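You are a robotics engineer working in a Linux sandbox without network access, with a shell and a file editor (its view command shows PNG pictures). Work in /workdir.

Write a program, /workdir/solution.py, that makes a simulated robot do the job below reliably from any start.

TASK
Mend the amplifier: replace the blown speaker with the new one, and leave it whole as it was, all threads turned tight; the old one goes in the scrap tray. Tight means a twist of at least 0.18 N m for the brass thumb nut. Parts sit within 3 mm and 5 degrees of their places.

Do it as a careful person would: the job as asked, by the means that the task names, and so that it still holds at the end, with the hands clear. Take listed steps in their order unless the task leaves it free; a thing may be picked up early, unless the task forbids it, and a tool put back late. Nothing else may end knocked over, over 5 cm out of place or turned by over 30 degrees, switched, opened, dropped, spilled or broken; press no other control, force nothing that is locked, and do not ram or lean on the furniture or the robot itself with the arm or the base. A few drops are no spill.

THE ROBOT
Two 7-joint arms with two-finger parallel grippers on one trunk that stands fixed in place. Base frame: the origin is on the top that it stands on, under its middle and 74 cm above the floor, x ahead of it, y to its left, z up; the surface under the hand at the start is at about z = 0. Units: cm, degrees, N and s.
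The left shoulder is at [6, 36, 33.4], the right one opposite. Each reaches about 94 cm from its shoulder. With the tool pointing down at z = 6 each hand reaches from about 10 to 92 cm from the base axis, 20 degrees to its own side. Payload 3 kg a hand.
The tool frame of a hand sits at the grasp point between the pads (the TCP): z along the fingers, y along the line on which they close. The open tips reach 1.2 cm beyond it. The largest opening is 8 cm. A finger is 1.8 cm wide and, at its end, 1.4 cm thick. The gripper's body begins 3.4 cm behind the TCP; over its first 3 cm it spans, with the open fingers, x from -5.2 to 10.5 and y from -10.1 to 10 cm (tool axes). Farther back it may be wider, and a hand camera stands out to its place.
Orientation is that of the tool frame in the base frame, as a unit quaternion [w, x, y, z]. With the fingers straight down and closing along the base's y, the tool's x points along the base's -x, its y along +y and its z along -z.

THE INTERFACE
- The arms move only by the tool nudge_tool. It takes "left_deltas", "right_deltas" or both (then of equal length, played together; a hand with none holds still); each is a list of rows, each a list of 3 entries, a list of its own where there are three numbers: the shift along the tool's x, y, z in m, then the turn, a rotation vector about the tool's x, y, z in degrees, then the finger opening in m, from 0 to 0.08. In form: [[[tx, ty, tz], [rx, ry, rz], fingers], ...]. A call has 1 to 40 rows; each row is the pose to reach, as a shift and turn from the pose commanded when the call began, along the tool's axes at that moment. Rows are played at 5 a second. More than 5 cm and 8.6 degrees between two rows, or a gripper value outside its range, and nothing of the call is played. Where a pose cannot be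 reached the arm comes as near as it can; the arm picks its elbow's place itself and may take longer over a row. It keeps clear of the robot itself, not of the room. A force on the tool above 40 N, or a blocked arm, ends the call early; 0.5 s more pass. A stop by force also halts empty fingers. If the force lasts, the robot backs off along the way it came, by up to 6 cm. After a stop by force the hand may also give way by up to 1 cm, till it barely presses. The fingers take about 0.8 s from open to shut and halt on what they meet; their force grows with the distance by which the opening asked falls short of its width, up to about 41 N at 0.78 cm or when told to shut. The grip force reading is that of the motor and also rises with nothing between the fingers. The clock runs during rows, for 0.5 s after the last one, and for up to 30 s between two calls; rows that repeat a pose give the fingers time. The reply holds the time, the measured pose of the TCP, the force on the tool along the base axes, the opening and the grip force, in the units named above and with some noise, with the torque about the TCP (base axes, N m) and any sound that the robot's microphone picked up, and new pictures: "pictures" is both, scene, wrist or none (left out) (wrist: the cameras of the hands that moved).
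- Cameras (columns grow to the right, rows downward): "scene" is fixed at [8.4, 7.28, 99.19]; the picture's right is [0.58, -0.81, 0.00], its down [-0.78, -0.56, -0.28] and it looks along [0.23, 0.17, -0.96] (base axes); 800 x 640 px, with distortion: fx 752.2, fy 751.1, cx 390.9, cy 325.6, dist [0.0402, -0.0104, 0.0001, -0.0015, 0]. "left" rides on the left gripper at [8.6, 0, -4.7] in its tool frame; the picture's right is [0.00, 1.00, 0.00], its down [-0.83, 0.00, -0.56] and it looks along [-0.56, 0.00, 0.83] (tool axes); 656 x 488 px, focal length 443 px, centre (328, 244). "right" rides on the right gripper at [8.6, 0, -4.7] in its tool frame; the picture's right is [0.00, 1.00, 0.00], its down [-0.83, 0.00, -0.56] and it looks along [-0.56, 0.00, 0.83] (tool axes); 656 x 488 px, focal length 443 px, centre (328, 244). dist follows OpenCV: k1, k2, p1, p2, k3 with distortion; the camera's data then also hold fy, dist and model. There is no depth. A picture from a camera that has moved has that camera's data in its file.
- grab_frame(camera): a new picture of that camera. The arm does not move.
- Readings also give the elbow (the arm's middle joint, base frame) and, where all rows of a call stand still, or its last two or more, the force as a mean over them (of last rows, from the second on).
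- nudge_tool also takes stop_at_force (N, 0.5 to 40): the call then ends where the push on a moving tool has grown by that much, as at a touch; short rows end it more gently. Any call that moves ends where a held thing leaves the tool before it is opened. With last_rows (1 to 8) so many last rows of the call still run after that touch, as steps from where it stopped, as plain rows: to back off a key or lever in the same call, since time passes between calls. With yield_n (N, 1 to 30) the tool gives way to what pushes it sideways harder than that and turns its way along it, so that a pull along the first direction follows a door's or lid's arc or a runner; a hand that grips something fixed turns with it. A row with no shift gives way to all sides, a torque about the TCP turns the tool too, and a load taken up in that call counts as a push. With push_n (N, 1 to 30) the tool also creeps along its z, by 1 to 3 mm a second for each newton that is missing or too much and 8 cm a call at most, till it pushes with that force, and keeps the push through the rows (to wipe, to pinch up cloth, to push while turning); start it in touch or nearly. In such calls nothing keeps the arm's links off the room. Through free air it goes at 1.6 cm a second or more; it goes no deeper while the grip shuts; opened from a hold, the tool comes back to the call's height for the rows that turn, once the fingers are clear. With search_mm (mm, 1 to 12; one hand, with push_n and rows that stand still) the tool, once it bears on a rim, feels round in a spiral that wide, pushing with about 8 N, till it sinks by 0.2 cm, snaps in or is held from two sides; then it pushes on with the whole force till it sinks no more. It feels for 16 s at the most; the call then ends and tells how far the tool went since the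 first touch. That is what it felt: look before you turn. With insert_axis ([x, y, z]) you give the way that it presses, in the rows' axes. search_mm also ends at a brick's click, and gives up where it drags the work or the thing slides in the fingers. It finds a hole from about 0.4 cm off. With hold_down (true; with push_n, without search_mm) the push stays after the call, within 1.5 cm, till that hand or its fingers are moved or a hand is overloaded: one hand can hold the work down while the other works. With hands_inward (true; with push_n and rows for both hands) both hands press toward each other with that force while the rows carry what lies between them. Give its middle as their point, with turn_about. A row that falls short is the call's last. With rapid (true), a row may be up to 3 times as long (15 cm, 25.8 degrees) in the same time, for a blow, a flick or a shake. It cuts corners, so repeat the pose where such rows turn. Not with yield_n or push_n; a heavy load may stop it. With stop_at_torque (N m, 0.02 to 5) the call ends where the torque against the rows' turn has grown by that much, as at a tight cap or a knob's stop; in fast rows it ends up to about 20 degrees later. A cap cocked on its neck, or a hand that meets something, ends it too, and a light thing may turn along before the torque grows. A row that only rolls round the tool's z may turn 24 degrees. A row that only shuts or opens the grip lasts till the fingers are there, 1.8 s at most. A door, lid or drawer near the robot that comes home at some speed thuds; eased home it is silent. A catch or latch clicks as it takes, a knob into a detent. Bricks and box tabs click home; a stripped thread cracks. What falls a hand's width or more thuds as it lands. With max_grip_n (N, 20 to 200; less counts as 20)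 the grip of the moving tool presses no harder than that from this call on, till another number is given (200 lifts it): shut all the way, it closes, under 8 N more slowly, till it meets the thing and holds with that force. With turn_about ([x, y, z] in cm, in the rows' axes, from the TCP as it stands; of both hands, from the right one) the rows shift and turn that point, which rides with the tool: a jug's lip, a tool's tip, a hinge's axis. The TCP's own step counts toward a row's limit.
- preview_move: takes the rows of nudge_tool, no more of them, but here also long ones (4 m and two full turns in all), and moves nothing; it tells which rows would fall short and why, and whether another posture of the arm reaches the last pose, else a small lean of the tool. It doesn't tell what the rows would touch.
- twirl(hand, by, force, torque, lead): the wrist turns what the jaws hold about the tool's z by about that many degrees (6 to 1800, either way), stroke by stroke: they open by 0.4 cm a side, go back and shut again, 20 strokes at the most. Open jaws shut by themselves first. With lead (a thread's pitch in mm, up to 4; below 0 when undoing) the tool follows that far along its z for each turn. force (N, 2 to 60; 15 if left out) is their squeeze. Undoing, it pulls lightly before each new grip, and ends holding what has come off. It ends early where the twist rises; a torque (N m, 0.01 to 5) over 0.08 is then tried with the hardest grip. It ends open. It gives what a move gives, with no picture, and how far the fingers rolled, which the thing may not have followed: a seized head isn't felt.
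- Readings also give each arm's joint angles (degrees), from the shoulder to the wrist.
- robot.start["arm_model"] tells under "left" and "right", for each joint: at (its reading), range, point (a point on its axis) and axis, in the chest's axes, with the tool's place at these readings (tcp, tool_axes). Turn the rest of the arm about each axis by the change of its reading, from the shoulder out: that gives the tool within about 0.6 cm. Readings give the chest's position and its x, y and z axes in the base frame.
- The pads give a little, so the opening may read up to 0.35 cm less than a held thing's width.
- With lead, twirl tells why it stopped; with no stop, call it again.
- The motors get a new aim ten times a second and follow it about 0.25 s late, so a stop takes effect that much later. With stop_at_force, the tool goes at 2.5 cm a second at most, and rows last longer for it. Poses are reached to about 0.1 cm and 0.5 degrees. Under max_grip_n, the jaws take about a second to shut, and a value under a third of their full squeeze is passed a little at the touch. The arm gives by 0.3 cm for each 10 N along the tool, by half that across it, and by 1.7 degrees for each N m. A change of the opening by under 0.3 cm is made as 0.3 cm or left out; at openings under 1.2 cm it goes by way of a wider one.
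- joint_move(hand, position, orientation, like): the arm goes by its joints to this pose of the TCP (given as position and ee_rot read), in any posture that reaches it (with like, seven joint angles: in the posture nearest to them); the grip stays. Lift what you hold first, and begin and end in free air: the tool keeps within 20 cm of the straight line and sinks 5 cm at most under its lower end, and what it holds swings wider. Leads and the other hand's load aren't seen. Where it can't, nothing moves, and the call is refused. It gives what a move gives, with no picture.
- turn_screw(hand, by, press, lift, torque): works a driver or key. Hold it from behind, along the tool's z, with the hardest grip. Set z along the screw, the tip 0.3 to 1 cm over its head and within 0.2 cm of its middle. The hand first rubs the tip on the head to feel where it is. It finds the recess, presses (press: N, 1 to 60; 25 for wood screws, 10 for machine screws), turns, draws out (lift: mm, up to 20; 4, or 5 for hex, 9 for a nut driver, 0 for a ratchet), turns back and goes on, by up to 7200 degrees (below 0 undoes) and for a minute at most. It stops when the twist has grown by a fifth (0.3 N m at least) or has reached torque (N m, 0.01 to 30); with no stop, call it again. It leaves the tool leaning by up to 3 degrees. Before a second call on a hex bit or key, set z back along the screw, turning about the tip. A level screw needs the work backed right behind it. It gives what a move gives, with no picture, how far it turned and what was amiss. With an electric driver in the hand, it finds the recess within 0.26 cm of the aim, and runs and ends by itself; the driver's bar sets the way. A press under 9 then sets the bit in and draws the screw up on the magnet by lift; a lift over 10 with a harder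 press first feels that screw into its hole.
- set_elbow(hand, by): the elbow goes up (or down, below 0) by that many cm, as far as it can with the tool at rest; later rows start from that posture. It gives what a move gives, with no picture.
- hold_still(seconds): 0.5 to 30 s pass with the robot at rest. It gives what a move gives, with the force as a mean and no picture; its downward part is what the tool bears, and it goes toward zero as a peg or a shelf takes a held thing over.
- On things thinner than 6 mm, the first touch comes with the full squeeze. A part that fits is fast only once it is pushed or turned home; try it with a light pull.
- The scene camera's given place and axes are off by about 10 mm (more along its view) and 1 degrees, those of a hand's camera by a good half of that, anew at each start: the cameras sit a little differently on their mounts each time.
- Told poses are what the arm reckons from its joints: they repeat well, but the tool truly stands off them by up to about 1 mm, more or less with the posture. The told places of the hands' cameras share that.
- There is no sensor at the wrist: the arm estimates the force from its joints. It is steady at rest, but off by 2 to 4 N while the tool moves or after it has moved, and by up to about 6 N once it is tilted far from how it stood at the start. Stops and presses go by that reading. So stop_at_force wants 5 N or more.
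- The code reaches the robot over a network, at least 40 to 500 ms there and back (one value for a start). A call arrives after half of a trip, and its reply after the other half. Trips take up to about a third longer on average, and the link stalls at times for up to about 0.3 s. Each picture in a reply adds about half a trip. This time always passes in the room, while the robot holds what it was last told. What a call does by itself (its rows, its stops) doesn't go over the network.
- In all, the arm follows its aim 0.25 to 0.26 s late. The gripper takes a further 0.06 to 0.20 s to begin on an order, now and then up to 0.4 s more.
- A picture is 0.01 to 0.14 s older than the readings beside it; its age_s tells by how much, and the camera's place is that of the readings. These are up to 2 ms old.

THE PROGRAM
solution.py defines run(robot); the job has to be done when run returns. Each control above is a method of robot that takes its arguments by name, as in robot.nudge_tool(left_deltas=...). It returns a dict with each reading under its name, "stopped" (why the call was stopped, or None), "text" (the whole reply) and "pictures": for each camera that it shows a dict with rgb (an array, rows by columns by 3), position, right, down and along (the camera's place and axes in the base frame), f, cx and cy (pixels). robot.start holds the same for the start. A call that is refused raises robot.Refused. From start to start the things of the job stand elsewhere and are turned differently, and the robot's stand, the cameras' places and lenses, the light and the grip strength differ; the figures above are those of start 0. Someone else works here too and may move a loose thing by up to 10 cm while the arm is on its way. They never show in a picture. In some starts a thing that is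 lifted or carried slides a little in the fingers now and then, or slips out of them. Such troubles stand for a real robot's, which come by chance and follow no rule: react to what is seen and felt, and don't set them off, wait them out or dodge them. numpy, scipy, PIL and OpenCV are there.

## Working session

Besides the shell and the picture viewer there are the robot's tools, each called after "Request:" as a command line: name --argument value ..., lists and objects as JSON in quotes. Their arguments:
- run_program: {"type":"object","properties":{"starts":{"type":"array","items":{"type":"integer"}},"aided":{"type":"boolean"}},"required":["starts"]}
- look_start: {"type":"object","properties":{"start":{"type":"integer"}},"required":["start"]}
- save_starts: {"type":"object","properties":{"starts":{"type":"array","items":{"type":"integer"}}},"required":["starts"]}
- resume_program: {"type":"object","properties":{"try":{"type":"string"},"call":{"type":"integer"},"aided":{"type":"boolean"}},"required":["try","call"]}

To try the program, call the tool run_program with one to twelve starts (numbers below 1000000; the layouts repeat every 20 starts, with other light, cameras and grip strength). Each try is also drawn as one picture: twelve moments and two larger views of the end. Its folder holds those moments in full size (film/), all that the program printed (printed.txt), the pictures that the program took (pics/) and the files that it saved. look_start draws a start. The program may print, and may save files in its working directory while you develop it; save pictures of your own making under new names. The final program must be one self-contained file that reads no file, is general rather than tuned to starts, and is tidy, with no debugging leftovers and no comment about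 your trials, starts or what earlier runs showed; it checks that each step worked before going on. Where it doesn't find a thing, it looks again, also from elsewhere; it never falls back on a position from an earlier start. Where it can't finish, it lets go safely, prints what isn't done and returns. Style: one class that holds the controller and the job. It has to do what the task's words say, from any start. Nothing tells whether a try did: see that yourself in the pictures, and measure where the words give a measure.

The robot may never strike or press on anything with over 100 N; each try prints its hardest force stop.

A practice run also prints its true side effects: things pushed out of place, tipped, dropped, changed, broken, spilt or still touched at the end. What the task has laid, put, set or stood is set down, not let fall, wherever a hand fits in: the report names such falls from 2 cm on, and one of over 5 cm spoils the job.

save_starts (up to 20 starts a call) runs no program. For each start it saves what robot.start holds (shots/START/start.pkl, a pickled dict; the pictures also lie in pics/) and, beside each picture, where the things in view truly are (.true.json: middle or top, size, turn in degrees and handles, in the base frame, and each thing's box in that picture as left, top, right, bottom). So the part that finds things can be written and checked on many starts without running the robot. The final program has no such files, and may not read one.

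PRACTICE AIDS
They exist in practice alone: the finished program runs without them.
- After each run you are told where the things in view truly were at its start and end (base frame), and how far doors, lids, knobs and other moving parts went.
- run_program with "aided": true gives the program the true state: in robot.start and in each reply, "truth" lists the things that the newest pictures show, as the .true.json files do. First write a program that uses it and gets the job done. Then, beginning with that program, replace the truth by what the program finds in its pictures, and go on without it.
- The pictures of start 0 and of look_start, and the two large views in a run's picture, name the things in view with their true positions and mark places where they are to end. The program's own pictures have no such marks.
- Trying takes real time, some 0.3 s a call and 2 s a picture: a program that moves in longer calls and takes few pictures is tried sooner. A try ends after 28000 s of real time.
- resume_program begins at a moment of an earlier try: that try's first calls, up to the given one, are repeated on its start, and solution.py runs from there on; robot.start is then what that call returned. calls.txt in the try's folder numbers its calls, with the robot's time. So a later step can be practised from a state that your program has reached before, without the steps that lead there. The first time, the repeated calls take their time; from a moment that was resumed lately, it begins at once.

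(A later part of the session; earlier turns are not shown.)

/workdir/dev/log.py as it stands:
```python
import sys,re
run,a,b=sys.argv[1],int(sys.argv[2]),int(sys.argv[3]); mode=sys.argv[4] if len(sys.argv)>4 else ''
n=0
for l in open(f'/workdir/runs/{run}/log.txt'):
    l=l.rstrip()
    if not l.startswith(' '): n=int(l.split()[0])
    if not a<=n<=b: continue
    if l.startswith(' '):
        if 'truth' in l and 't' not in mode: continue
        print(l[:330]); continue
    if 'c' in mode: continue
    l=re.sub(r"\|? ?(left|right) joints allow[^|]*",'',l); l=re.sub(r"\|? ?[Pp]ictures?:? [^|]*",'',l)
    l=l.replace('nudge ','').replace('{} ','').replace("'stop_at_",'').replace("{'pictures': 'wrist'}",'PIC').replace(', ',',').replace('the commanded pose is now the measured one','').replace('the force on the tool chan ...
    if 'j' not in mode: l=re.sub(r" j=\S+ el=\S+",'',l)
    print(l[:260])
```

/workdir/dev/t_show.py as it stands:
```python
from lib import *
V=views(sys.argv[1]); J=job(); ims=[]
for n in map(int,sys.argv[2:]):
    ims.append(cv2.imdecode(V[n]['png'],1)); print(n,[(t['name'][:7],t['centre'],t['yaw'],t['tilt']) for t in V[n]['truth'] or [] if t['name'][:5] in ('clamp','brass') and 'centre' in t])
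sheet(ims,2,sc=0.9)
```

```bash
cd /workdir && cat runs/032_start39/printed.txt; python dev/log.py 032_start39 286 375 c | grep -v "^ *# \(cab\|STEP\)" | cut -c1-190 | head -150
```

```text
at call 198 fit_part: The new speaker does not sit right.
at call 274 fit_nut: The thumb nut slipped out of the fingers.
at call 287 fit_nut: The thumb nut slipped out of the fingers.
at call 294 fit_nut: The thumb nut lay where the fingers could not take it.
at call 302 fit_nut: The thumb nut lay where the fingers could not take it.
at call 310 fit_nut: The thumb nut lay where the fingers could not take it.
at call 318 fit_nut: The thumb nut lay where the fingers could not take it.
at call 326 fit_nut: The thumb nut lay where the fingers could not take it.
at call 334 fit_nut: The thumb nut lay where the fingers could not take it.
The amplifier is mended.
cpu 45
   # grip thumb nut [ 0.43 -0.01  1.92][   0.5    0.1 -179.8] ['0.13/45', '0.64/50', '0.90/51', '0.20/44']
   # TROUBLE LookupError('the thumb nut slipped out of the fingers')
   # spot thumb nut True [27.52  0.33  0.86][   0.    -0.  -137.4] ['1.00/64']
   # TROUBLE LookupError('the thumb nut lay where the fingers could not take it')
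   # spot thumb nut True [26.19 -0.37  0.84][   0.    -0.1 -137.4] ['0.97/64']
   # TROUBLE LookupError('the thumb nut lay where the fingers could not take it')
   # spot thumb nut True [26.62 -1.16  0.87][   0.     0.  -137.4] ['0.95/64']
   # TROUBLE LookupError('the thumb nut lay where the fingers could not take it')
   # spot thumb nut True [26.58 -1.6   0.88][  -0.     0.  -137.4] ['0.97/64']
   # TROUBLE LookupError('the thumb nut lay where the fingers could not take it')
   # spot thumb nut True [26.59 -1.62  0.9 ][   0.     0.  -137.4] ['0.94/64']
   # TROUBLE LookupError('the thumb nut lay where the fingers could not take it')
   # spot thumb nut True [26.31 -2.13  0.89][  -0.     0.  -137.4] ['1.00/64']
   # TROUBLE LookupError('the thumb nut lay where the fingers could not take it')
   # spot thumb nut True [26.36 -3.8   0.87][   0.1   -0.1 -137.4] ['0.92/64']
   # spot thumb nut True [26.36 -3.78  0.89][   0.1    0.2 -137.4] ['1.00/64']
   # grip thumb nut [-0.   -0.02  1.43][ -0.   -0.3 140.1] ['0.98/45', '0.98/45', '0.98/47', '0.89/44']
   # spot thumb nut True [30.04 12.09  8.15][-0.1  0.2  0.2] ['0.97/64']
   # misfit thumb nut [0.03 0.16 0.   0.22]
```

```bash
cd /workdir && awk '$1>=287 && $1<=345 && $1 ~ /^[0-9]+$/' runs/032_start39/log.txt | sed -E 's/ M=\[[^]]*\]//; s/ el=\[[^]]*\]//; s/right joints allow[^|]*\|?//; s/stops so far.*//' | cut -c1-230
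```

```text
287 t=593.0 r nudge n=23 {} p=[27.43, -0.18, 12.68] F=[0.4, 0.7, 0.2] gap=1.5 g=0.0 j=[50, 2, 10, 153, -2, 25, 18]  heard: thud | stopped in row 18 (right hand): the held thing left the tool; the commanded pose is now the measured
288 t=594.7 r nudge n=6 {} p=[30.96, 1.68, 26.17] F=[-0.4, -0.2, 0.8] gap=1.5 g=0.2 j=[44, 8, 7, 118, 11, 87, 18] 
289 t=595.5 r nudge n=1 {'pictures': 'wrist'} p=[31.0, 1.7, 26.21] F=[0.1, -0.3, 0.7] gap=1.5 g=0.1 j=[44, 8, 7, 118, 11, 87, 18] 
290 t=599.6 r nudge n=12 {} p=[25.91, 0.29, 12.15] F=[-0.2, 0.0, 1.0] gap=0.0 g=32.6 j=[48, 2, 13, 154, -2, 24, -27] 
291 t=604.1 r nudge n=20 {'stop_at_force': 12} p=[25.95, 0.44, 4.26] F=[-0.7, 0.4, 0.4] gap=0.0 g=32.4 j=[51, 18, 8, 152, -12, 11, -20] 
292 t=606.2 r nudge n=7 {'stop_at_force': 5} p=[25.93, 0.33, 3.34] F=[0.4, 0.1, 0.7] gap=0.0 g=33.0 j=[52, 19, 7, 151, -13, 10, -19]  stopped in row 7 (right hand): the force on the tool changed by as much as was asked; the comman
293 t=610.5 r nudge n=18 {'push_n': 4.9} p=[22.68, -1.02, 3.06] F=[0.1, 0.3, 0.8] gap=0.0 g=32.4 j=[56, 18, 5, 156, -14, 7, -15] 
294 t=611.7 r nudge n=3 {} p=[22.65, -1.03, 9.03] F=[1.0, 0.6, 0.4] gap=0.0 g=32.5 j=[49, 5, 15, 158, -4, 16, -22] 
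295 t=612.7 r nudge n=2 {} p=[22.69, -1.0, 12.2] F=[0.1, 0.2, -0.5] gap=0.0 g=32.5 j=[49, -1, 16, 159, 1, 22, -26] 
296 t=614.6 r nudge n=6 {} p=[27.55, 4.85, 26.19] F=[-1.5, -1.6, -0.1] gap=0.0 g=32.7 j=[50, 10, 18, 116, -15, 88, -16] 
297 t=615.4 r nudge n=1 {'pictures': 'wrist'} p=[27.53, 4.86, 26.15] F=[-1.4, -1.6, 0.0] gap=0.0 g=32.6 j=[50, 10, 18, 116, -15, 88, -16] 
298 t=618.6 r nudge n=10 {} p=[25.55, -1.16, 12.22] F=[-0.8, 1.0, 1.0] gap=0.0 g=32.3 j=[45, 0, 16, 156, 0, 24, 16] 
299 t=623.2 r nudge n=20 {'stop_at_force': 12} p=[25.42, -1.03, 4.26] F=[0.2, 0.2, 0.9] gap=0.0 g=32.2 j=[49, 16, 8, 154, -14, 10, 27] 
300 t=625.1 r nudge n=7 {'stop_at_force': 5} p=[25.47, -1.04, 3.36] F=[-0.7, -0.1, 1.7] gap=0.0 g=32.0 j=[50, 18, 7, 154, -16, 9, 28]  stopped in row 7 (right hand): the force on the tool changed by as much as was asked; the comma
301 t=629.3 r nudge n=18 {'push_n': 5.4} p=[25.53, -4.55, 2.94] F=[-0.3, 2.3, 1.4] gap=0.0 g=33.0 j=[49, 17, 5, 158, -17, 5, 26] 
302 t=630.5 r nudge n=3 {} p=[25.5, -4.67, 8.91] F=[-0.5, 0.2, 1.2] gap=0.0 g=32.7 j=[40, 3, 17, 162, -4, 15, 16] 
303 t=631.5 r nudge n=2 {} p=[25.54, -4.52, 12.16] F=[-0.6, -0.5, 0.2] gap=0.0 g=32.2 j=[40, -4, 19, 162, 3, 22, 11] 
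304 t=633.5 r nudge n=7 {} p=[28.44, 3.5, 26.15] F=[-0.8, 1.2, 1.3] gap=0.0 g=32.2 j=[42, 10, 20, 115, -2, 90, 3] 
305 t=634.2 r nudge n=1 {'pictures': 'wrist'} p=[28.47, 3.49, 26.13] F=[-1.1, 1.0, 2.1] gap=0.0 g=32.2 j=[42, 10, 20, 115, -2, 90, 3] 
306 t=637.0 r nudge n=7 {} p=[25.33, -0.85, 12.2] F=[-0.8, 0.4, -0.3] gap=0.0 g=32.8 j=[41, 1, 20, 156, 0, 23, 16] 
307 t=641.6 r nudge n=20 {'stop_at_force': 12} p=[25.3, -0.79, 4.3] F=[0.1, 0.4, 0.9] gap=0.0 g=32.7 j=[46, 17, 11, 154, -18, 10, 29] 
308 t=643.8 r nudge n=8 {'stop_at_force': 5} p=[25.35, -0.86, 3.37] F=[-0.8, 0.1, 1.2] gap=0.0 g=32.4 j=[48, 19, 9, 153, -19, 9, 30]  stopped in row 8 (right hand): the force on the tool changed by as much as was asked; the comman
309 t=647.1 r nudge n=18 {'push_n': 5.4} p=[25.31, -3.21, 3.33] F=[-0.6, 1.5, 1.4] gap=0.0 g=0.1 j=[47, 17, 8, 157, -20, 7, 29]  
310 t=648.4 r nudge n=3 {} p=[25.24, -3.19, 9.33] F=[0.4, 0.6, 1.1] gap=0.0 g=0.1 j=[37, 4, 21, 160, -5, 17, 18]  
311 t=649.2 r nudge n=1 {} p=[25.27, -3.18, 12.21] F=[1.2, -0.2, 0.3] gap=0.0 g=0.1 j=[37, -2, 23, 160, 3, 22, 13]  
312 t=651.4 r nudge n=7 {} p=[30.51, 1.08, 26.15] F=[-0.8, 1.2, -0.1] gap=0.0 g=0.0 j=[33, 7, 18, 120, 10, 86, 19]  
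313 t=652.1 r nudge n=1 {'pictures': 'wrist'} p=[30.5, 1.09, 26.13] F=[-0.7, 1.3, -0.1] gap=0.0 g=0.1 j=[33, 7, 18, 120, 10, 86, 19]  
314 t=654.8 r nudge n=7 {} p=[25.91, -2.34, 12.26] F=[0.4, 2.2, 1.4] gap=0.0 g=0.0 j=[37, -1, 23, 158, 1, 24, 14]  
315 t=659.3 r nudge n=20 {'stop_at_force': 12} p=[25.86, -2.27, 4.18] F=[-1.6, -0.1, 0.5] gap=0.0 g=0.1 j=[43, 16, 12, 155, -20, 9, 29]  
316 t=661.4 r nudge n=7 {'stop_at_force': 5} p=[25.87, -2.29, 3.34] F=[-0.8, -0.5, 0.7] gap=0.0 g=0.0 j=[45, 18, 10, 155, -22, 8, 31]  
317 t=663.3 r nudge n=18 {'push_n': 5.0} p=[25.44, -3.16, 3.32] F=[-0.9, -0.3, 0.7] gap=0.0 g=0.1 j=[45, 17, 9, 156, -22, 7, 31]  
318 t=664.4 r nudge n=3 {} p=[25.41, -3.23, 9.34] F=[-1.2, 1.2, -1.6] gap=0.0 g=0.1 j=[35, 4, 23, 160, -5, 17, 18]  
319 t=665.2 r nudge n=1 {} p=[25.4, -3.18, 12.18] F=[0.3, 0.1, 1.0] gap=0.0 g=0.0 j=[35, -2, 25, 160, 3, 22, 13]  
320 t=667.3 r nudge n=7 {} p=[30.51, 0.59, 26.2] F=[-0.9, 0.3, 1.1] gap=0.0 g=0.1 j=[31, 6, 21, 120, 10, 86, 18]  
321 t=668.1 r nudge n=1 {'pictures': 'wrist'} p=[30.5, 0.6, 26.17] F=[-0.9, 0.3, 1.1] gap=0.0 g=0.1 j=[31, 6, 21, 120, 10, 86, 18]  
322 t=671.1 r nudge n=7 {} p=[25.38, -1.27, 12.17] F=[-1.7, 1.5, 1.2] gap=0.0 g=0.0 j=[35, 0, 26, 157, 0, 23, 16]  
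323 t=675.7 r nudge n=20 {'stop_at_force': 12} p=[25.24, -1.34, 4.23] F=[-0.7, 1.0, 0.4] gap=0.0 g=0.1 j=[43, 17, 14, 154, -22, 11, 32]  
324 t=677.7 r nudge n=7 {'stop_at_force': 5} p=[25.33, -1.27, 3.34] F=[-1.7, -0.3, 0.0] gap=0.0 g=0.0 j=[44, 19, 12, 154, -23, 9, 33]  
325 t=681.9 r nudge n=18 {'push_n': 4.9} p=[23.94, -4.5, 2.82] F=[0.1, 1.2, 2.0] gap=0.0 g=0.1 j=[47, 17, 7, 159, -27, 4, 35]  
326 t=683.1 r nudge n=3 {} p=[23.96, -4.55, 8.88] F=[-0.4, 0.9, 0.3] gap=0.0 g=0.1 j=[32, 3, 27, 163, -5, 14, 18]  
327 t=684.0 r nudge n=2 {} p=[23.93, -4.48, 12.16] F=[-0.6, -0.2, 1.2] gap=0.0 g=0.1 j=[34, -5, 29, 163, 7, 21, 10]  
328 t=686.1 r nudge n=7 {} p=[30.52, 0.58, 26.18] F=[-1.3, -0.1, 0.1] gap=0.0 g=0.1 j=[28, 6, 23, 120, 10, 86, 19]  
329 t=686.9 r nudge n=1 {'pictures': 'wrist'} p=[30.53, 0.58, 26.19] F=[-1.0, 0.1, 0.1] gap=0.0 g=0.1 j=[28, 6, 23, 120, 10, 86, 19]  
330 t=690.1 r nudge n=9 {} p=[26.29, -3.71, 12.12] F=[-0.3, 1.1, -0.6] gap=0.0 g=0.0 j=[29, -2, 29, 160, 3, 22, 56]  
331 t=694.7 r nudge n=20 {'stop_at_force': 12} p=[26.31, -3.75, 4.29] F=[0.6, -0.9, 1.5] gap=0.0 g=0.1 j=[37, 16, 15, 157, -25, 9, 76]  
332 t=696.9 r nudge n=8 {'stop_at_force': 5} p=[26.25, -3.69, 3.31] F=[-1.4, -0.8, 3.9] gap=0.0 g=0.0 j=[40, 18, 12, 156, -27, 8, 78]  
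333 t=699.5 r nudge n=10 {'push_n': 6.0} p=[26.33, -5.5, 3.32] F=[-0.1, 4.5, 6.1] gap=0.05 g=2.3 j=[39, 16, 10, 158, -28, 6, 77]  
334 t=700.7 r nudge n=3 {} p=[26.32, -5.7, 9.11] F=[1.7, 1.3, -1.2] gap=0.0 g=0.0 j=[26, 3, 29, 162, -5, 16, 60]  
335 t=701.7 r nudge n=2 {} p=[26.29, -5.62, 12.21] F=[-1.2, 0.3, 1.2] gap=0.0 g=0.1 j=[28, -5, 30, 162, 6, 22, 52]  
336 t=703.5 r nudge n=6 {} p=[30.76, -2.2, 26.18] F=[-0.3, 0.3, 0.6] gap=0.0 g=0.1 j=[25, -3, 18, 132, 24, 78, 33]  
337 t=704.2 r nudge n=1 {'pictures': 'wrist'} p=[30.75, -2.19, 26.09] F=[-0.5, 0.3, 0.7] gap=0.0 g=0.0 j=[25, -2, 18, 132, 24, 78, 33]  
338 t=706.4 r nudge n=5 {} p=[26.33, -3.83, 12.22] F=[-0.7, 0.6, 1.2] gap=3.6 g=0.1 j=[29, -2, 30, 160, 4, 22, 53]  
339 t=708.9 r nudge n=10 {'stop_at_force': 12} p=[26.36, -3.76, 8.37] F=[-0.7, 0.3, 0.6] gap=3.6 g=0.1 j=[29, 7, 26, 159, -10, 16, 62]  
340 t=709.7 r nudge n=1 {'pictures': 'wrist'} p=[26.37, -3.78, 8.37] F=[-0.6, 0.2, 0.5] gap=3.6 g=0.1 j=[29, 6, 26, 159, -10, 16, 62]  
341 t=713.4 r nudge n=15 {'stop_at_force': 8} p=[26.39, -3.74, 2.35] F=[-1.3, 0.7, 1.1] gap=3.6 g=0.1 j=[42, 20, 9, 155, -30, 6, 77]  
342 t=714.3 r nudge n=1 {} p=[26.39, -3.74, 2.36] F=[-1.4, 0.5, 1.1] gap=2.35 g=36.5 j=[42, 20, 9, 155, -30, 6, 77]  
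343 t=716.5 r nudge n=8 {'stop_at_force': 14} p=[26.38, -3.79, 5.21] F=[-0.3, 0.2, -0.2] gap=2.35 g=35.4 j=[36, 14, 17, 157, -23, 10, 72]  
344 t=717.7 r nudge n=3 {} p=[26.43, -3.85, 12.5] F=[0.5, -0.4, 0.5] gap=2.35 g=35.8 j=[28, -3, 30, 160, 4, 23, 52]  
345 t=722.8 r nudge n=22 {} p=[29.96, 12.16, 12.83] F=[-1.3, 1.3, 0.0] gap=2.35 g=35.2 j=[18, 24, 45, 128, -28, 38, -95]  
```

```bash
cd /workdir && grep -E "^(293|301|309|317|325|333) " runs/032_start39/log.txt | sed -E 's/.*el=\[[^]]*\]//' | cut -c1-500; grep -E "^ ?(309|317)[ .:]" runs/032_start39/calls.txt | cut -c1-600; grep -h "push_n" runs/0{28,29,30,31}_*/log.txt | sed -E 's/ M=\[[^]]*\]//; s/ j=.*el=\[[^]]*\]//; s/right joints allow[^|]*\|?//' | cut -c1-200 | head -50
```

```text
 right joints allow a turn about the tool's z of: [190.0, -230.0]
 right joints allow a turn about the tool's z of: [150.0, -270.0]
 right joints allow a turn about the tool's z of: [150.0, -270.0] | stops so far: 1, the hardest at 40 N | stopped in row 14 (right hand): the force on the tool passed its limit at 40 N (the readings are from after the stop); the commanded pose is now the measured one
 right joints allow a turn about the tool's z of: [150.0, -270.0] | stops so far: 2, the hardest at 40 N | stopped in row 7 (right hand): the force on the tool passed its limit at 40 N (the readings are from after the stop); the commanded pose is now the measured one
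 right joints allow a turn about the tool's z of: [150.0, -280.0] | stops so far: 2, the hardest at 40 N
 right joints allow a turn about the tool's z of: [110.0, -320.0] | stops so far: 2, the hardest at 40 N
309 647.1 s nudge_tool
317 663.3 s nudge_tool
98 t=236.8 r nudge n=18 {'push_n': 5.4} p=[20.15, 15.39, 3.28] F=[-1.3, 4.3, 6.0] gap=0.0 g=28.7 
112 t=281.4 r nudge n=18 {'push_n': 5.7} p=[20.2, 12.46, 3.3] F=[-0.1, 4.0, 4.0] gap=0.0 g=29.0 
234 t=500.3 r nudge n=11 {'push_n': 5.7} p=[20.52, -8.66, 4.82] F=[0.8, 1.3, 6.6] gap=0.0 g=28.6  stops so far: 1
255 t=555.8 r nudge n=18 {'push_n': 6.4} p=[31.59, -4.28, 3.7] F=[-1.1, -3.3, 6.1] gap=0.0 g=25.4 
386 t=833.0 r nudge n=11 {'push_n': 4.6} p=[31.95, -6.87, 3.71] F=[-0.3, -3.1, 6.1] gap=0.0 g=29.0 
73 t=178.7 r nudge n=18 {'push_n': 5.5} p=[22.76, -1.85, 3.31] F=[1.7, 0.7, 6.2] gap=0.0 g=29.0 
```

```bash
cd /workdir && cat dev/x_drop2.py; cat dev/x_flip.py; for d in runs/02[2-7]_*; do echo "$(basename $d): $(cat $d/printed.txt | tr '\n' '/' | sed 's/at call //g; s/The thumb nut lay where the fingers could not take it/DRAG/g' | cut -c1-620)"; done
```

```text
del _Dev.mend
_park = _Dev.park; _sos = _Dev.start_on_stud
def _fall(s, part, xy):
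    s.travel(s.downward((*xy, 12.5), s.heading(s.tool())))
    s.held = None; s.jaws(part.open); part.pose = s.frame(*xy, s.level); part.located = False; s._report = 'brass'; s._done = True
    raise LookupError('dropped on purpose')
def _case(s):
    return {50: (0, (27.5, 10.5)), 39: (0, (27.5, 23)), 44: (0, (29, 10)), 45: (1, (27.5, 14)), 47: (1, (29, 10))}.get(int(round(s._y0)), (1, (32.5, 24)))
_plan = _Dev.plan_places
def _plan_places(s): s._y0 = s.new.pose[1, 3]; _plan(s)
def _p(s, part):
    if s.is_nut(part) and not hasattr(s, '_done') and _case(s)[0] == 0: _fall(s, part, _case(s)[1])
    _park(s, part)
def _s(s, nut):
    if not hasattr(s, '_done') and _case(s)[0] == 1: _fall(s, nut, _case(s)[1])
    _sos(s, nut)
_Dev.park, _Dev.start_on_stud, _Dev.plan_places = _p, _s, _plan_places

def _mend(s):
    s.attempt(s.survey); s.attempt(s.plan_places)
    nut = s.nuts[0]
    s.attempt(s.take_off_nut, nut)
    rng = np.random.default_rng(int(abs(s.new.pose[1, 3]) * 1000))
    try:
        for k in range(7):
            a = [(28, 5.0), (26, 6.9), (22.6, 20), (29.2, 0), (31, 6.0)][rng.integers(5)]
            _drop(s, nut, a[0] + rng.uniform(-.3, .3), a[1] + rng.uniform(-.3, .1), 12.5, 'brass')
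            s.attempt(s.put_aside, nut)
            tr = _truth(s, 'brass')
            print('   back', s.robot.n, tr)
            if any(t[2] > 150 for t in tr): break
        s.attempt(s.fit_nut, nut); s.attempt(s.tighten_nut, nut)
        s.attempt(s.tighten_nut, nut)
    except RuntimeError as e: print(e); s.let_go()
    s.rest()
_Dev.mend = _mend
022_start2: drop 28 5.0 12.5 call 89/   landed [([30.0, 25.8, 8.6], -90.0, 0), ([27.8, 5.2, 1.5], 102.0, 0)]/97 put_aside: The fingers missed the thumb nut./106 put_aside: The fingers missed the thumb nut./115 put_aside: The fingers missed the thumb nut./124 put_aside: The fingers missed the thumb nut./133 put_aside: The fingers missed the thumb nut./142 put_aside: The fingers missed the thumb nut./151 put_aside: The fingers missed the thumb nut./160 put_aside: The fingers missed the thumb nut./169 put_aside: The fingers missed the thumb nut./178 put_aside: The fingers missed the thumb nut./187 put_aside: The fingers missed 
022_start21: drop 28 5.0 12.5 call 85/   landed [([30.0, 25.8, 8.6], -90.0, 0), ([23.9, 6.1, 1.5], -172.0, 0)]/   back 118 [([30.0, 25.8, 8.6], -90.0, 0), ([26.1, -4.1, 1.5], -67.0, 0)]/drop 26 6.9 12.5 call 128/   landed [([30.0, 25.8, 8.6], -90.0, 0), ([26.9, 3.8, 1.5], -67.0, 0)]/136 put_aside: The fingers missed the thumb nut./145 put_aside: The fingers missed the thumb nut./154 put_aside: The fingers missed the thumb nut./163 put_aside: The fingers missed the thumb nut./172 put_aside: The fingers missed the thumb nut./181 put_aside: The fingers missed the thumb nut./190 put_aside: The fingers missed the thumb nut./199 pu
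023_start2: before [([27.8, 5.2, 1.5], 0)]/short -0.009999999999999787/[25.81, 4.55, 3.29] [1.6, 0.2, 4.1]/before [([26.7, 4.7, 1.5], 0)]/short 0.020000000000000018/[25.06, 4.17, 3.29] [8.7, 1.9, 8.7]/before [([25.7, 4.3, 1.5], 0)]/short 0.0/[25.11, 3.65, 3.33] [0.2, 0.8, 0.9]/before [([25.7, 4.2, 1.5], 0)]/short 0.1900000000000004/[24.19, 3.73, 3.46] [-1.0, 0.0, 2.4]/end [([25.1, 4.0, 1.5], 0)]/cpu 0/
024_start2: drop 28 5.0 12.5 call 91/   landed [([30.0, 25.7, 8.6], -90.0, 0), ([27.2, 5.1, 1.5], 57.0, 180)]/98 put_aside: DRAG./   back 132 [([30.0, 25.7, 8.6], -90.0, 0), ([26.0, -4.0, 1.5], -3.0, 180)]/drop 26 6.9 12.5 call 142/   landed [([30.0, 25.7, 8.6], -90.0, 0), ([25.7, 3.2, 1.5], -3.0, 180)]/149 put_aside: DRAG./   back 167 [([30.0, 25.7, 8.6], -90.0, 0), ([26.0, -4.0, 1.5], 88.0, 180)]/drop 22.6 20 12.5 call 177/   landed [([30.0, 25.7, 8.6], -90.0, 0), ([18.7, 20.1, 1.5], 88.0, 180)]/190 put_aside: DRAG./198 put_aside: DRAG./   back 232 [([30.0, 25.7, 8.6], -90.0, 0), ([26.0, -4.1, 1.5], 84.0, 180)]/drop 29.2 0
024_start21: drop 28 5.0 12.5 call 89/   landed [([30.0, 25.8, 8.6], -90.0, 0), ([23.8, 6.0, 1.5], 99.0, 0)]/96 put_aside: DRAG./   back 130 [([30.0, 25.7, 8.6], -90.0, 0), ([26.1, -4.0, 1.5], -170.0, 0)]/drop 26 6.9 12.5 call 140/   landed [([30.0, 25.7, 8.6], -90.0, 0), ([26.0, 3.1, 1.5], -168.0, 0)]/147 put_aside: DRAG./   back 181 [([30.0, 25.7, 8.6], -90.0, 0), ([26.1, -4.0, 1.5], -22.0, 0)]/drop 22.6 20 12.5 call 191/   landed [([30.0, 25.7, 8.6], -90.0, 0), ([19.4, 20.0, 2.1], -91.0, 90)]/204 put_aside: DRAG./212 put_aside: DRAG./   back 246 [([30.0, 25.7, 8.6], -90.0, 0), ([26.1, -4.1, 1.5], -31.0, 0)]/drop 29.2 0 12.
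025_start0: drop 29 10 12.5 call 89/   landed [([30.0, 25.8, 8.6], -90.0, 0), ([28.7, 9.9, 2.7], 177.0, 180)]/94 put_aside: The arm could not go down./100 put_aside: The arm could not go down./106 put_aside: The arm could not go down./112 put_aside: The arm could not go down./118 put_aside: The arm could not go down./124 put_aside: The arm could not go down./130 put_aside: The arm could not go down./136 put_aside: The arm could not go down./142 put_aside: The arm could not go down./148 put_aside: The arm could not go down./154 put_aside: The arm could not go down./160 put_aside: The arm could not go down./a step failed again
025_start2: drop 33 0 12.5 call 84/   landed [([30.0, 25.8, 8.6], -90.0, 0), ([32.8, 0.1, 1.9], -157.0, 0)]/96 put_aside: the thumb nut was not found/cpu 29/
025_start21: drop 27.5 23 12.5 call 85/   landed [([30.0, 25.7, 8.6], -90.0, 0), ([27.3, 27.5, 2.7], -130.0, 0)]/95 put_aside: DRAG./101 put_aside: DRAG./108 put_aside: DRAG./115 put_aside: DRAG./121 put_aside: DRAG./127 put_aside: DRAG./133 put_aside: DRAG./139 put_aside: DRAG./145 put_aside: DRAG./152 put_aside: DRAG./158 put_aside: DRAG./164 put_aside: DRAG./a step failed again and again/cpu 32/
025_start3: drop 32.5 12 12.5 call 84/   landed [([30.0, 25.8, 8.6], -90.0, 0), ([32.2, 11.9, 2.7], -168.0, 0)]/91 put_aside: DRAG./99 put_aside: DRAG./107 put_aside: DRAG./115 put_aside: DRAG./125 put_aside: The thumb nut slipped out of the fingers./   back 159 [([31.5, 26.1, 8.6], -86.0, 0), ([25.9, -4.1, 1.5], -158.0, 0)]/cpu 16/
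025_start6: drop 27.5 23 12.5 call 85/   landed [([30.0, 25.8, 8.6], -90.0, 0), ([30.0, 27.7, 3.3], 155.0, 90)]/97 put_aside: the thumb nut was not found/cpu 35/
025_start7: drop 27.5 23 12.5 call 89/   landed [([30.0, 25.8, 8.6], -90.0, 0), ([26.8, 28.0, 2.7], 138.0, 180)]/96 put_aside: The arm could not go down./102 put_aside: The arm could not go down./108 put_aside: The arm could not go down./114 put_aside: The arm could not go down./120 put_aside: The arm could not go down./126 put_aside: The arm could not go down./132 put_aside: The arm could not go down./138 put_aside: The arm could not go down./144 put_aside: The arm could not go down./150 put_aside: The arm could not go down./156 put_aside: The arm could not go down./162 put_aside: The arm could not go down./a step failed ag
026_start0: up 0 it found no way there; nothing moved/up 90 it found no way there; nothing moved/up 180 it found no way there; nothing moved/up 270 it found no way there; nothing moved/cpu 0/
027_start0: 189 fit_part: The new speaker slipped out of the fingers./204 fit_part: The new speaker slipped out of the fingers./252 fit_nut: Dropped on purpose./   landed [([32.3, 10.4, 2.7], -104.0, 0), ([25.9, -5.0, 1.5], -169.0, 0)]/274 put_aside: DRAG./282 put_aside: DRAG./290 put_aside: DRAG./298 put_aside: DRAG./306 put_aside: DRAG./314 put_aside: DRAG./322 put_aside: DRAG./330 put_aside: DRAG./338 put_aside: DRAG./346 put_aside: DRAG./354 put_aside: DRAG./362 put_aside: DRAG./362 gather_nuts: Stopped: a step failed again and again. Not done: have both nuts at hand; fit the clamp bar; fit the second nut; fit the first 
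027_start2: 69 take_off_nut: Dropped on purpose./   landed [([30.0, 25.8, 8.6], -90.0, 0), ([27.5, 10.5, 2.7], -73.0, 0)]/163 put_aside: DRAG./170 put_aside: DRAG./177 put_aside: DRAG./185 put_aside: DRAG./193 put_aside: DRAG./200 put_aside: DRAG./207 put_aside: DRAG./214 put_aside: DRAG./221 put_aside: DRAG./228 put_aside: DRAG./236 put_aside: DRAG./244 put_aside: DRAG./244 gather_nuts: Stopped: a step failed again and again. Not done: clear the cabinet; fit the new speaker; have both nuts at hand; fit the clamp bar; fit the second nut; fit the first nut; tighten the first nut; tighten the second nut; check the first nut; l
027_start21: 247 fit_nut: Dropped on purpose./   landed [([31.8, 24.8, 3.3], 37.0, 90), ([26.3, -5.1, 1.5], 97.0, 0)]/269 put_aside: DRAG./277 put_aside: DRAG./285 put_aside: DRAG./293 put_aside: DRAG./301 put_aside: DRAG./309 put_aside: DRAG./317 put_aside: DRAG./325 put_aside: DRAG./333 put_aside: DRAG./341 put_aside: DRAG./349 put_aside: DRAG./357 put_aside: DRAG./357 gather_nuts: Stopped: a step failed again and again. Not done: have both nuts at hand; fit the clamp bar; fit the second nut; fit the first nut; fit the first nut; tighten the first nut; tighten the second nut; check the first nut; look over the work./cpu 33/
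027_start3: 68 take_off_nut: Dropped on purpose./   landed [([30.0, 25.8, 8.6], -90.0, 0), ([28.3, 9.9, 2.7], -12.0, 180)]/158 put_aside: DRAG./166 put_aside: DRAG./173 put_aside: DRAG./180 put_aside: DRAG./188 put_aside: DRAG./196 put_aside: DRAG./204 put_aside: DRAG./212 put_aside: DRAG./221 put_aside: The fingers missed the thumb nut./229 put_aside: The fingers missed the thumb nut./237 put_aside: The fingers missed the thumb nut./245 put_aside: The fingers missed the thumb nut./245 gather_nuts: Stopped: a step failed again and again. Not done: clear the cabinet; fit the new speaker; have both nuts at hand; fit the clamp 
027_start6: 243 fit_nut: Dropped on purpose./   landed [([32.0, 24.7, 3.4], 99.0, 74), ([25.8, -3.9, 1.5], -171.0, 0)]/269 put_aside: DRAG./277 put_aside: DRAG./285 put_aside: DRAG./293 put_aside: DRAG./301 put_aside: DRAG./309 put_aside: DRAG./317 put_aside: DRAG./325 put_aside: DRAG./333 put_aside: DRAG./341 put_aside: DRAG./349 put_aside: DRAG./357 put_aside: DRAG./357 gather_nuts: Stopped: a step failed again and again. Not done: have both nuts at hand; fit the clamp bar; fit the second nut; fit the first nut; fit the first nut; tighten the first nut; tighten the second nut; check the first nut; look over the work./cpu 4
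027_start7: 239 fit_nut: The fingers missed the thumb nut./251 fit_nut: Dropped on purpose./   landed [([35.4, 27.2, 2.7], 142.0, 0), ([26.2, -5.0, 1.5], -169.0, 0)]/273 put_aside: DRAG./281 put_aside: DRAG./289 put_aside: DRAG./297 put_aside: DRAG./305 put_aside: DRAG./313 put_aside: DRAG./321 put_aside: DRAG./329 put_aside: DRAG./337 put_aside: DRAG./345 put_aside: DRAG./353 put_aside: DRAG./361 put_aside: DRAG./361 gather_nuts: Stopped: a step failed again and again. Not done: have both nuts at hand; fit the clamp bar; fit the second nut; fit the first nut; fit the first nut; tighten the first nut; tighten the second nut;
```

```bash
cd /workdir && for r in 027_start7:266:290 027_start2:156:178; do IFS=: read n a b <<< "$r"; echo == $n; awk -v a=$a -v b=$b '($1 ~ /^[0-9]+$/){on=($1>=a && $1<=b)} on' runs/$n/log.txt | grep -v "# STEP\|# TROUBLE\|# truth\|# cab" | sed -E 's/ M=\[[^]]*\]//; s/ el=\[[^]]*\]//; s/right joints allow[^|]*\|?//; s/stops so far[^|]*\|?//; s/the commanded pose.*//' | cut -c1-210; done; python dev/t_show.py 027_start7 275
```

```text
== 027_start7
266 t=555.6 r nudge n=5 {} p=[20.07, -2.05, 8.28] F=[-1.3, 0.7, -1.2] gap=3.35 g=0.1 j=[17, 7, 45, 161, -21, 15, -8] 
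267 t=556.4 r nudge n=1 {'pictures': 'wrist'} p=[20.06, -2.02, 8.27] F=[-1.3, 0.6, -1.1] gap=3.35 g=0.0 j=[17, 7, 45, 161, -21, 15, -8] 
   # spot clamp bar True [20.1  -2.01  0.93][ 0.2 -0.   0.5] ['0.97/88']
268 t=557.7 r nudge n=2 {} p=[20.05, -2.05, 12.22] F=[-0.2, 0.0, -1.2] gap=0.0 g=23.5 j=[16, -7, 55, 162, 14, 23, -32] 
269 t=560.7 r nudge n=12 {} p=[35.5, 25.63, 12.24] F=[-1.2, -0.2, 0.1] gap=0.0 g=23.2 j=[27, 50, 46, 93, -41, 56, -93] 
270 t=564.7 r nudge n=17 {'stop_at_force': 12} p=[35.46, 25.76, 5.57] F=[-1.1, 0.6, 1.2] gap=0.0 g=23.7 j=[30, 56, 42, 91, -46, 51, -90] 
271 t=566.9 r nudge n=8 {'stop_at_force': 5} p=[35.46, 25.71, 4.53] F=[0.1, 0.1, 4.3] gap=0.0 g=23.8 j=[30, 57, 42, 91, -46, 50, -90]  stopped in row 8 (right hand): the force on the tool changed by as much as 
272 t=571.1 r nudge n=18 {'push_n': 5.7} p=[34.19, 22.53, 4.51] F=[-0.1, 2.0, 7.4] gap=0.0 g=23.9 j=[26, 53, 42, 100, -48, 46, -88] 
273 t=572.3 r nudge n=3 {} p=[34.17, 22.42, 10.28] F=[-0.9, 1.1, -0.5] gap=0.0 g=23.7 j=[23, 47, 46, 102, -43, 50, -90] 
274 t=573.1 r nudge n=1 {} p=[34.13, 22.5, 12.14] F=[-1.1, -0.2, 0.3] gap=0.0 g=23.2 j=[22, 45, 48, 102, -42, 52, -91] 
275 t=574.9 r nudge n=6 {} p=[38.6, 27.33, 26.48] F=[-0.6, 0.0, 1.5] gap=0.0 g=23.7 j=[31, 38, 45, 88, -47, 66, -91] 
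276 t=575.7 r nudge n=1 {'pictures': 'wrist'} p=[38.58, 27.34, 26.45] F=[-0.5, -0.2, 2.2] gap=0.0 g=24.1 j=[31, 38, 45, 88, -47, 65, -91] 
   # spot thumb nut True [34.33 24.57  2.13][ 0. -0.  0.] ['0.92/64']
277 t=581.9 r nudge n=25 {} p=[34.36, 23.05, 12.21] F=[-1.2, 0.1, 1.3] gap=0.0 g=24.1 j=[47, 35, 19, 103, -15, 44, 74] 
278 t=585.9 r nudge n=17 {'stop_at_force': 12} p=[34.41, 22.93, 5.51] F=[-0.5, -0.1, 1.2] gap=0.0 g=23.2 j=[48, 43, 17, 102, -19, 38, 76] 
279 t=588.1 r nudge n=7 {'stop_at_force': 5} p=[34.3, 22.99, 4.52] F=[0.9, -0.6, 1.2] gap=0.0 g=23.4 j=[48, 44, 17, 101, -20, 38, 76]  stopped in row 7 (right hand): the force on the tool changed by as much as 
280 t=590.9 r nudge n=11 {'push_n': 5.7} p=[35.09, 21.16, 4.31] F=[-1.8, 1.6, 1.9] gap=0.0 g=23.4 j=[47, 42, 17, 105, -20, 36, 75] 
281 t=591.9 r nudge n=2 {} p=[35.01, 21.06, 10.22] F=[0.2, -1.1, -0.3] gap=0.0 g=23.2 j=[45, 35, 19, 106, -17, 41, 74] 
282 t=592.7 r nudge n=1 {} p=[35.09, 21.12, 12.25] F=[-0.1, -0.4, -1.0] gap=0.0 g=23.7 j=[45, 33, 20, 106, -16, 43, 73] 
283 t=594.3 r nudge n=5 {} p=[38.84, 24.52, 26.16] F=[-0.4, -0.1, -2.6] gap=0.0 g=23.6 j=[35, 47, 30, 65, 8, 90, 59] 
284 t=595.0 r nudge n=1 {'pictures': 'wrist'} p=[38.85, 24.53, 26.19] F=[0.2, -0.1, -2.5] gap=0.0 g=22.3 j=[35, 47, 30, 65, 8, 90, 59] 
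   # spot thumb nut True [35.03 24.14  1.95][-0.  0.  0.] ['1.00/64']
285 t=597.9 r nudge n=9 {} p=[35.01, 24.16, 12.25] F=[-0.4, 0.1, 1.2] gap=0.0 g=23.0 j=[43, 38, 24, 99, -20, 47, 46] 
286 t=601.9 r nudge n=17 {'stop_at_force': 12} p=[35.07, 24.12, 5.47] F=[-0.1, -0.1, 1.7] gap=0.0 g=23.5 j=[44, 46, 22, 97, -24, 42, 49] 
287 t=604.1 r nudge n=7 {'stop_at_force': 5} p=[35.02, 24.15, 4.53] F=[-0.9, -0.2, 0.9] gap=0.0 g=23.6 j=[45, 47, 22, 97, -24, 41, 49]  stopped in row 7 (right hand): the force on the tool changed by as much as
288 t=606.7 r nudge n=10 {'push_n': 6.2} p=[33.3, 24.89, 4.51] F=[3.6, -1.3, 9.0] gap=0.0 g=24.0 j=[46, 47, 22, 97, -24, 41, 51] 
289 t=607.9 r nudge n=3 {} p=[33.13, 24.84, 10.21] F=[0.2, -0.1, -0.3] gap=0.0 g=23.4 j=[45, 40, 24, 99, -22, 45, 49] 
290 t=608.7 r nudge n=1 {} p=[33.19, 24.83, 12.27] F=[-0.3, 0.6, 0.0] gap=0.0 g=23.4 j=[44, 38, 25, 100, -21, 47, 49] 
== 027_start2
156 t=343.1 r nudge n=8 {'stop_at_force': 7} p=[37.28, -3.21, 5.75] F=[-0.3, -0.3, -1.6] gap=5.34 g=41.8 j=[16, 21, 25, 144, -26, 19, 35]  stopped in row 8 (right hand): the force on the tool changed by as much
157 t=344.1 r nudge n=1 {} p=[37.32, -3.3, 5.75] F=[-0.5, -0.7, 0.9] gap=6.54 g=0.1 j=[16, 21, 25, 144, -26, 19, 35] 
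158 t=345.8 r nudge n=5 {} p=[37.25, -3.34, 11.75] F=[-0.3, -0.1, 0.6] gap=6.54 g=0.1 j=[9, 10, 35, 146, -12, 26, 25] 
159 t=346.7 r nudge n=1 {'pictures': 'wrist'} p=[37.26, -3.32, 11.73] F=[-0.4, -0.1, 0.6] gap=6.54 g=0.0 j=[9, 10, 35, 146, -12, 26, 25] 
   # spot blown speaker True [37.34 -3.28  1.32][ 0.  -0.4  0.3] ['0.87/119']
160 t=349.5 r nudge n=8 {} p=[27.52, 10.45, 12.17] F=[0.3, 0.6, -0.4] gap=0.0 g=28.4 j=[19, 21, 44, 134, -27, 34, -6] 
161 t=353.5 r nudge n=17 {'stop_at_force': 12} p=[27.51, 10.39, 5.5] F=[-0.4, 1.1, -0.6] gap=0.0 g=28.6 j=[27, 30, 34, 132, -38, 27, 2] 
162 t=355.0 r nudge n=8 {'stop_at_force': 5} p=[27.53, 10.4, 5.46] F=[-0.9, 1.3, -0.8] gap=0.0 g=28.8 j=[27, 30, 34, 132, -38, 27, 2]  stopped in row 3 (right hand): the force on the tool changed by as much as 
163 t=356.3 r nudge n=3 {} p=[27.5, 10.34, 11.37] F=[0.1, 1.6, 1.0] gap=0.0 g=28.5 j=[20, 22, 43, 134, -28, 32, -5] 
164 t=357.1 r nudge n=1 {} p=[27.64, 10.33, 12.28] F=[0.0, 1.0, 1.2] gap=0.0 g=28.0 j=[19, 20, 44, 134, -26, 33, -6] 
165 t=359.7 r nudge n=9 {} p=[29.72, 14.22, 26.19] F=[-0.7, -0.7, -1.5] gap=0.0 g=28.5 j=[33, 33, 39, 89, -12, 99, 15] 
166 t=360.6 r nudge n=1 {'pictures': 'wrist'} p=[29.75, 14.21, 26.15] F=[-0.2, -0.8, -1.8] gap=0.0 g=28.4 j=[33, 33, 39, 89, -12, 99, 15] 
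   # spot thumb nut True [27.52 10.35  2.26][-0. -0.  0.] ['0.97/64']
167 t=364.0 r nudge n=9 {} p=[27.61, 10.32, 12.13] F=[0.0, -0.1, -0.1] gap=0.0 g=28.8 j=[19, 21, 44, 134, -27, 34, -6] 
168 t=368.1 r nudge n=17 {'stop_at_force': 12} p=[27.43, 10.43, 5.49] F=[0.9, 1.9, 0.7] gap=0.0 g=28.8 j=[27, 30, 34, 132, -38, 28, 1] 
169 t=369.5 r nudge n=8 {'stop_at_force': 5} p=[27.55, 10.44, 5.42] F=[0.7, 2.6, 0.7] gap=0.0 g=28.6 j=[27, 30, 34, 132, -38, 26, 2]  stopped in row 3 (right hand): the force on the tool changed by as much as w
170 t=370.8 r nudge n=3 {} p=[27.52, 10.38, 11.45] F=[0.3, 1.4, -0.2] gap=0.0 g=28.8 j=[20, 22, 42, 134, -28, 32, -5] 
171 t=371.6 r nudge n=1 {} p=[27.49, 10.47, 12.13] F=[-0.1, 1.5, -0.2] gap=0.0 g=28.6 j=[20, 21, 43, 134, -27, 33, -6] 
172 t=373.9 r nudge n=8 {} p=[29.82, 14.2, 26.28] F=[0.4, 0.9, -1.2] gap=0.0 g=28.4 j=[33, 33, 39, 88, -13, 100, 15] 
173 t=374.8 r nudge n=1 {'pictures': 'wrist'} p=[29.82, 14.23, 26.22] F=[0.3, 0.9, -1.2] gap=0.0 g=28.2 j=[33, 33, 39, 88, -13, 100, 15] 
   # spot thumb nut True [27.52 10.34  2.27][-0. -0.  0.] ['0.91/47', '0.97/64']
174 t=378.1 r nudge n=9 {} p=[27.47, 10.29, 12.16] F=[1.2, 0.2, 0.5] gap=0.0 g=28.6 j=[19, 21, 44, 134, -27, 33, -6] 
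175 t=382.2 r nudge n=17 {'stop_at_force': 12} p=[27.54, 10.44, 5.47] F=[-0.1, 0.5, 1.6] gap=0.0 g=28.4 j=[27, 30, 34, 132, -38, 28, 2] 
176 t=383.4 r nudge n=7 {'stop_at_force': 5} p=[27.55, 10.45, 5.45] F=[0.6, 0.9, -0.2] gap=0.0 g=28.4 j=[27, 30, 34, 132, -38, 27, 2]  stopped in row 3 (right hand): the force on the tool changed by as much as 
177 t=384.5 r nudge n=2 {} p=[27.62, 10.34, 11.4] F=[-0.3, 1.3, 0.0] gap=0.0 g=28.9 j=[20, 22, 43, 134, -28, 33, -6] 
178 t=385.4 r nudge n=1 {} p=[27.6, 10.32, 12.21] F=[-0.1, 1.1, 0.4] gap=0.0 g=28.5 j=[19, 21, 44, 134, -26, 33, -7] Traceback (most recent call last):
  File "/workdir/dev/t_show.py", line 4, in <module>
    ims.append(cv2.imdecode(V[n]['png'],1)); print(n,[(t['name'][:7],t['centre'],t['yaw'],t['tilt']) for t in V[n]['truth'] or [] if t['name'][:5] in ('clamp','brass') and 'centre' in t])
                            ~^^^
KeyError: 275
```

```bash
cd /workdir && cat dev/t_show.py; grep -n "pictures" runs/027_start2/log.txt | sed -n '22,30p' | cut -c1-100; python dev/t_show.py 027_start2 166 173
```

```text
from lib import *
V=views(sys.argv[1]); J=job(); ims=[]
for n in map(int,sys.argv[2:]):
    ims.append(cv2.imdecode(V[n]['png'],1)); print(n,[(t['name'][:7],t['centre'],t['yaw'],t['tilt']) for t in V[n]['truth'] or [] if t['name'][:5] in ('clamp','brass') and 'centre' in t])
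sheet(ims,2,sc=0.9)
233:166 t=360.6 r nudge n=1 {'pictures': 'wrist'} p=[29.75, 14.21, 26.15] F=[-0.2, -0.8, -1.8] M=[-0
244:173 t=374.8 r nudge n=1 {'pictures': 'wrist'} p=[29.82, 14.23, 26.22] F=[0.3, 0.9, -1.2] M=[-0.1
255:180 t=388.8 r nudge n=1 {'pictures': 'wrist'} p=[29.79, 14.25, 26.2] F=[1.0, 0.1, -1.9] M=[-0.17
267:188 t=404.3 r nudge n=1 {'pictures': 'wrist'} p=[29.79, 14.33, 26.12] F=[0.9, -0.4, -0.9] M=[-0.
279:196 t=419.4 r nudge n=1 {'pictures': 'wrist'} p=[29.61, 14.24, 26.24] F=[0.1, 0.6, -2.9] M=[-0.2
290:203 t=433.6 r nudge n=1 {'pictures': 'wrist'} p=[29.71, 14.27, 26.14] F=[0.5, 0.2, -0.8] M=[-0.0
301:210 t=447.7 r nudge n=1 {'pictures': 'wrist'} p=[29.78, 14.21, 26.12] F=[0.2, -0.7, -1.1] M=[-0.
312:217 t=461.6 r nudge n=1 {'pictures': 'wrist'} p=[29.79, 14.23, 26.17] F=[-0.7, -0.7, -0.7] M=[-0
323:224 t=475.9 r nudge n=1 {'pictures': 'wrist'} p=[29.73, 14.23, 26.16] F=[1.4, -1.7, -2.3] M=[-0.
166 [('clamp b', [20.1, -1.0, 1.4], -90.0, 0), ('brass t', [24.3, -8.1, 1.5], 88.0, 0), ('brass t', [27.5, 10.4, 2.7], -72.0, 0)]
173 [('clamp b', [20.1, -1.0, 1.4], -90.0, 0), ('brass t', [24.3, -8.1, 1.5], 88.0, 0), ('brass t', [27.5, 10.4, 2.7], -72.0, 0)]
```

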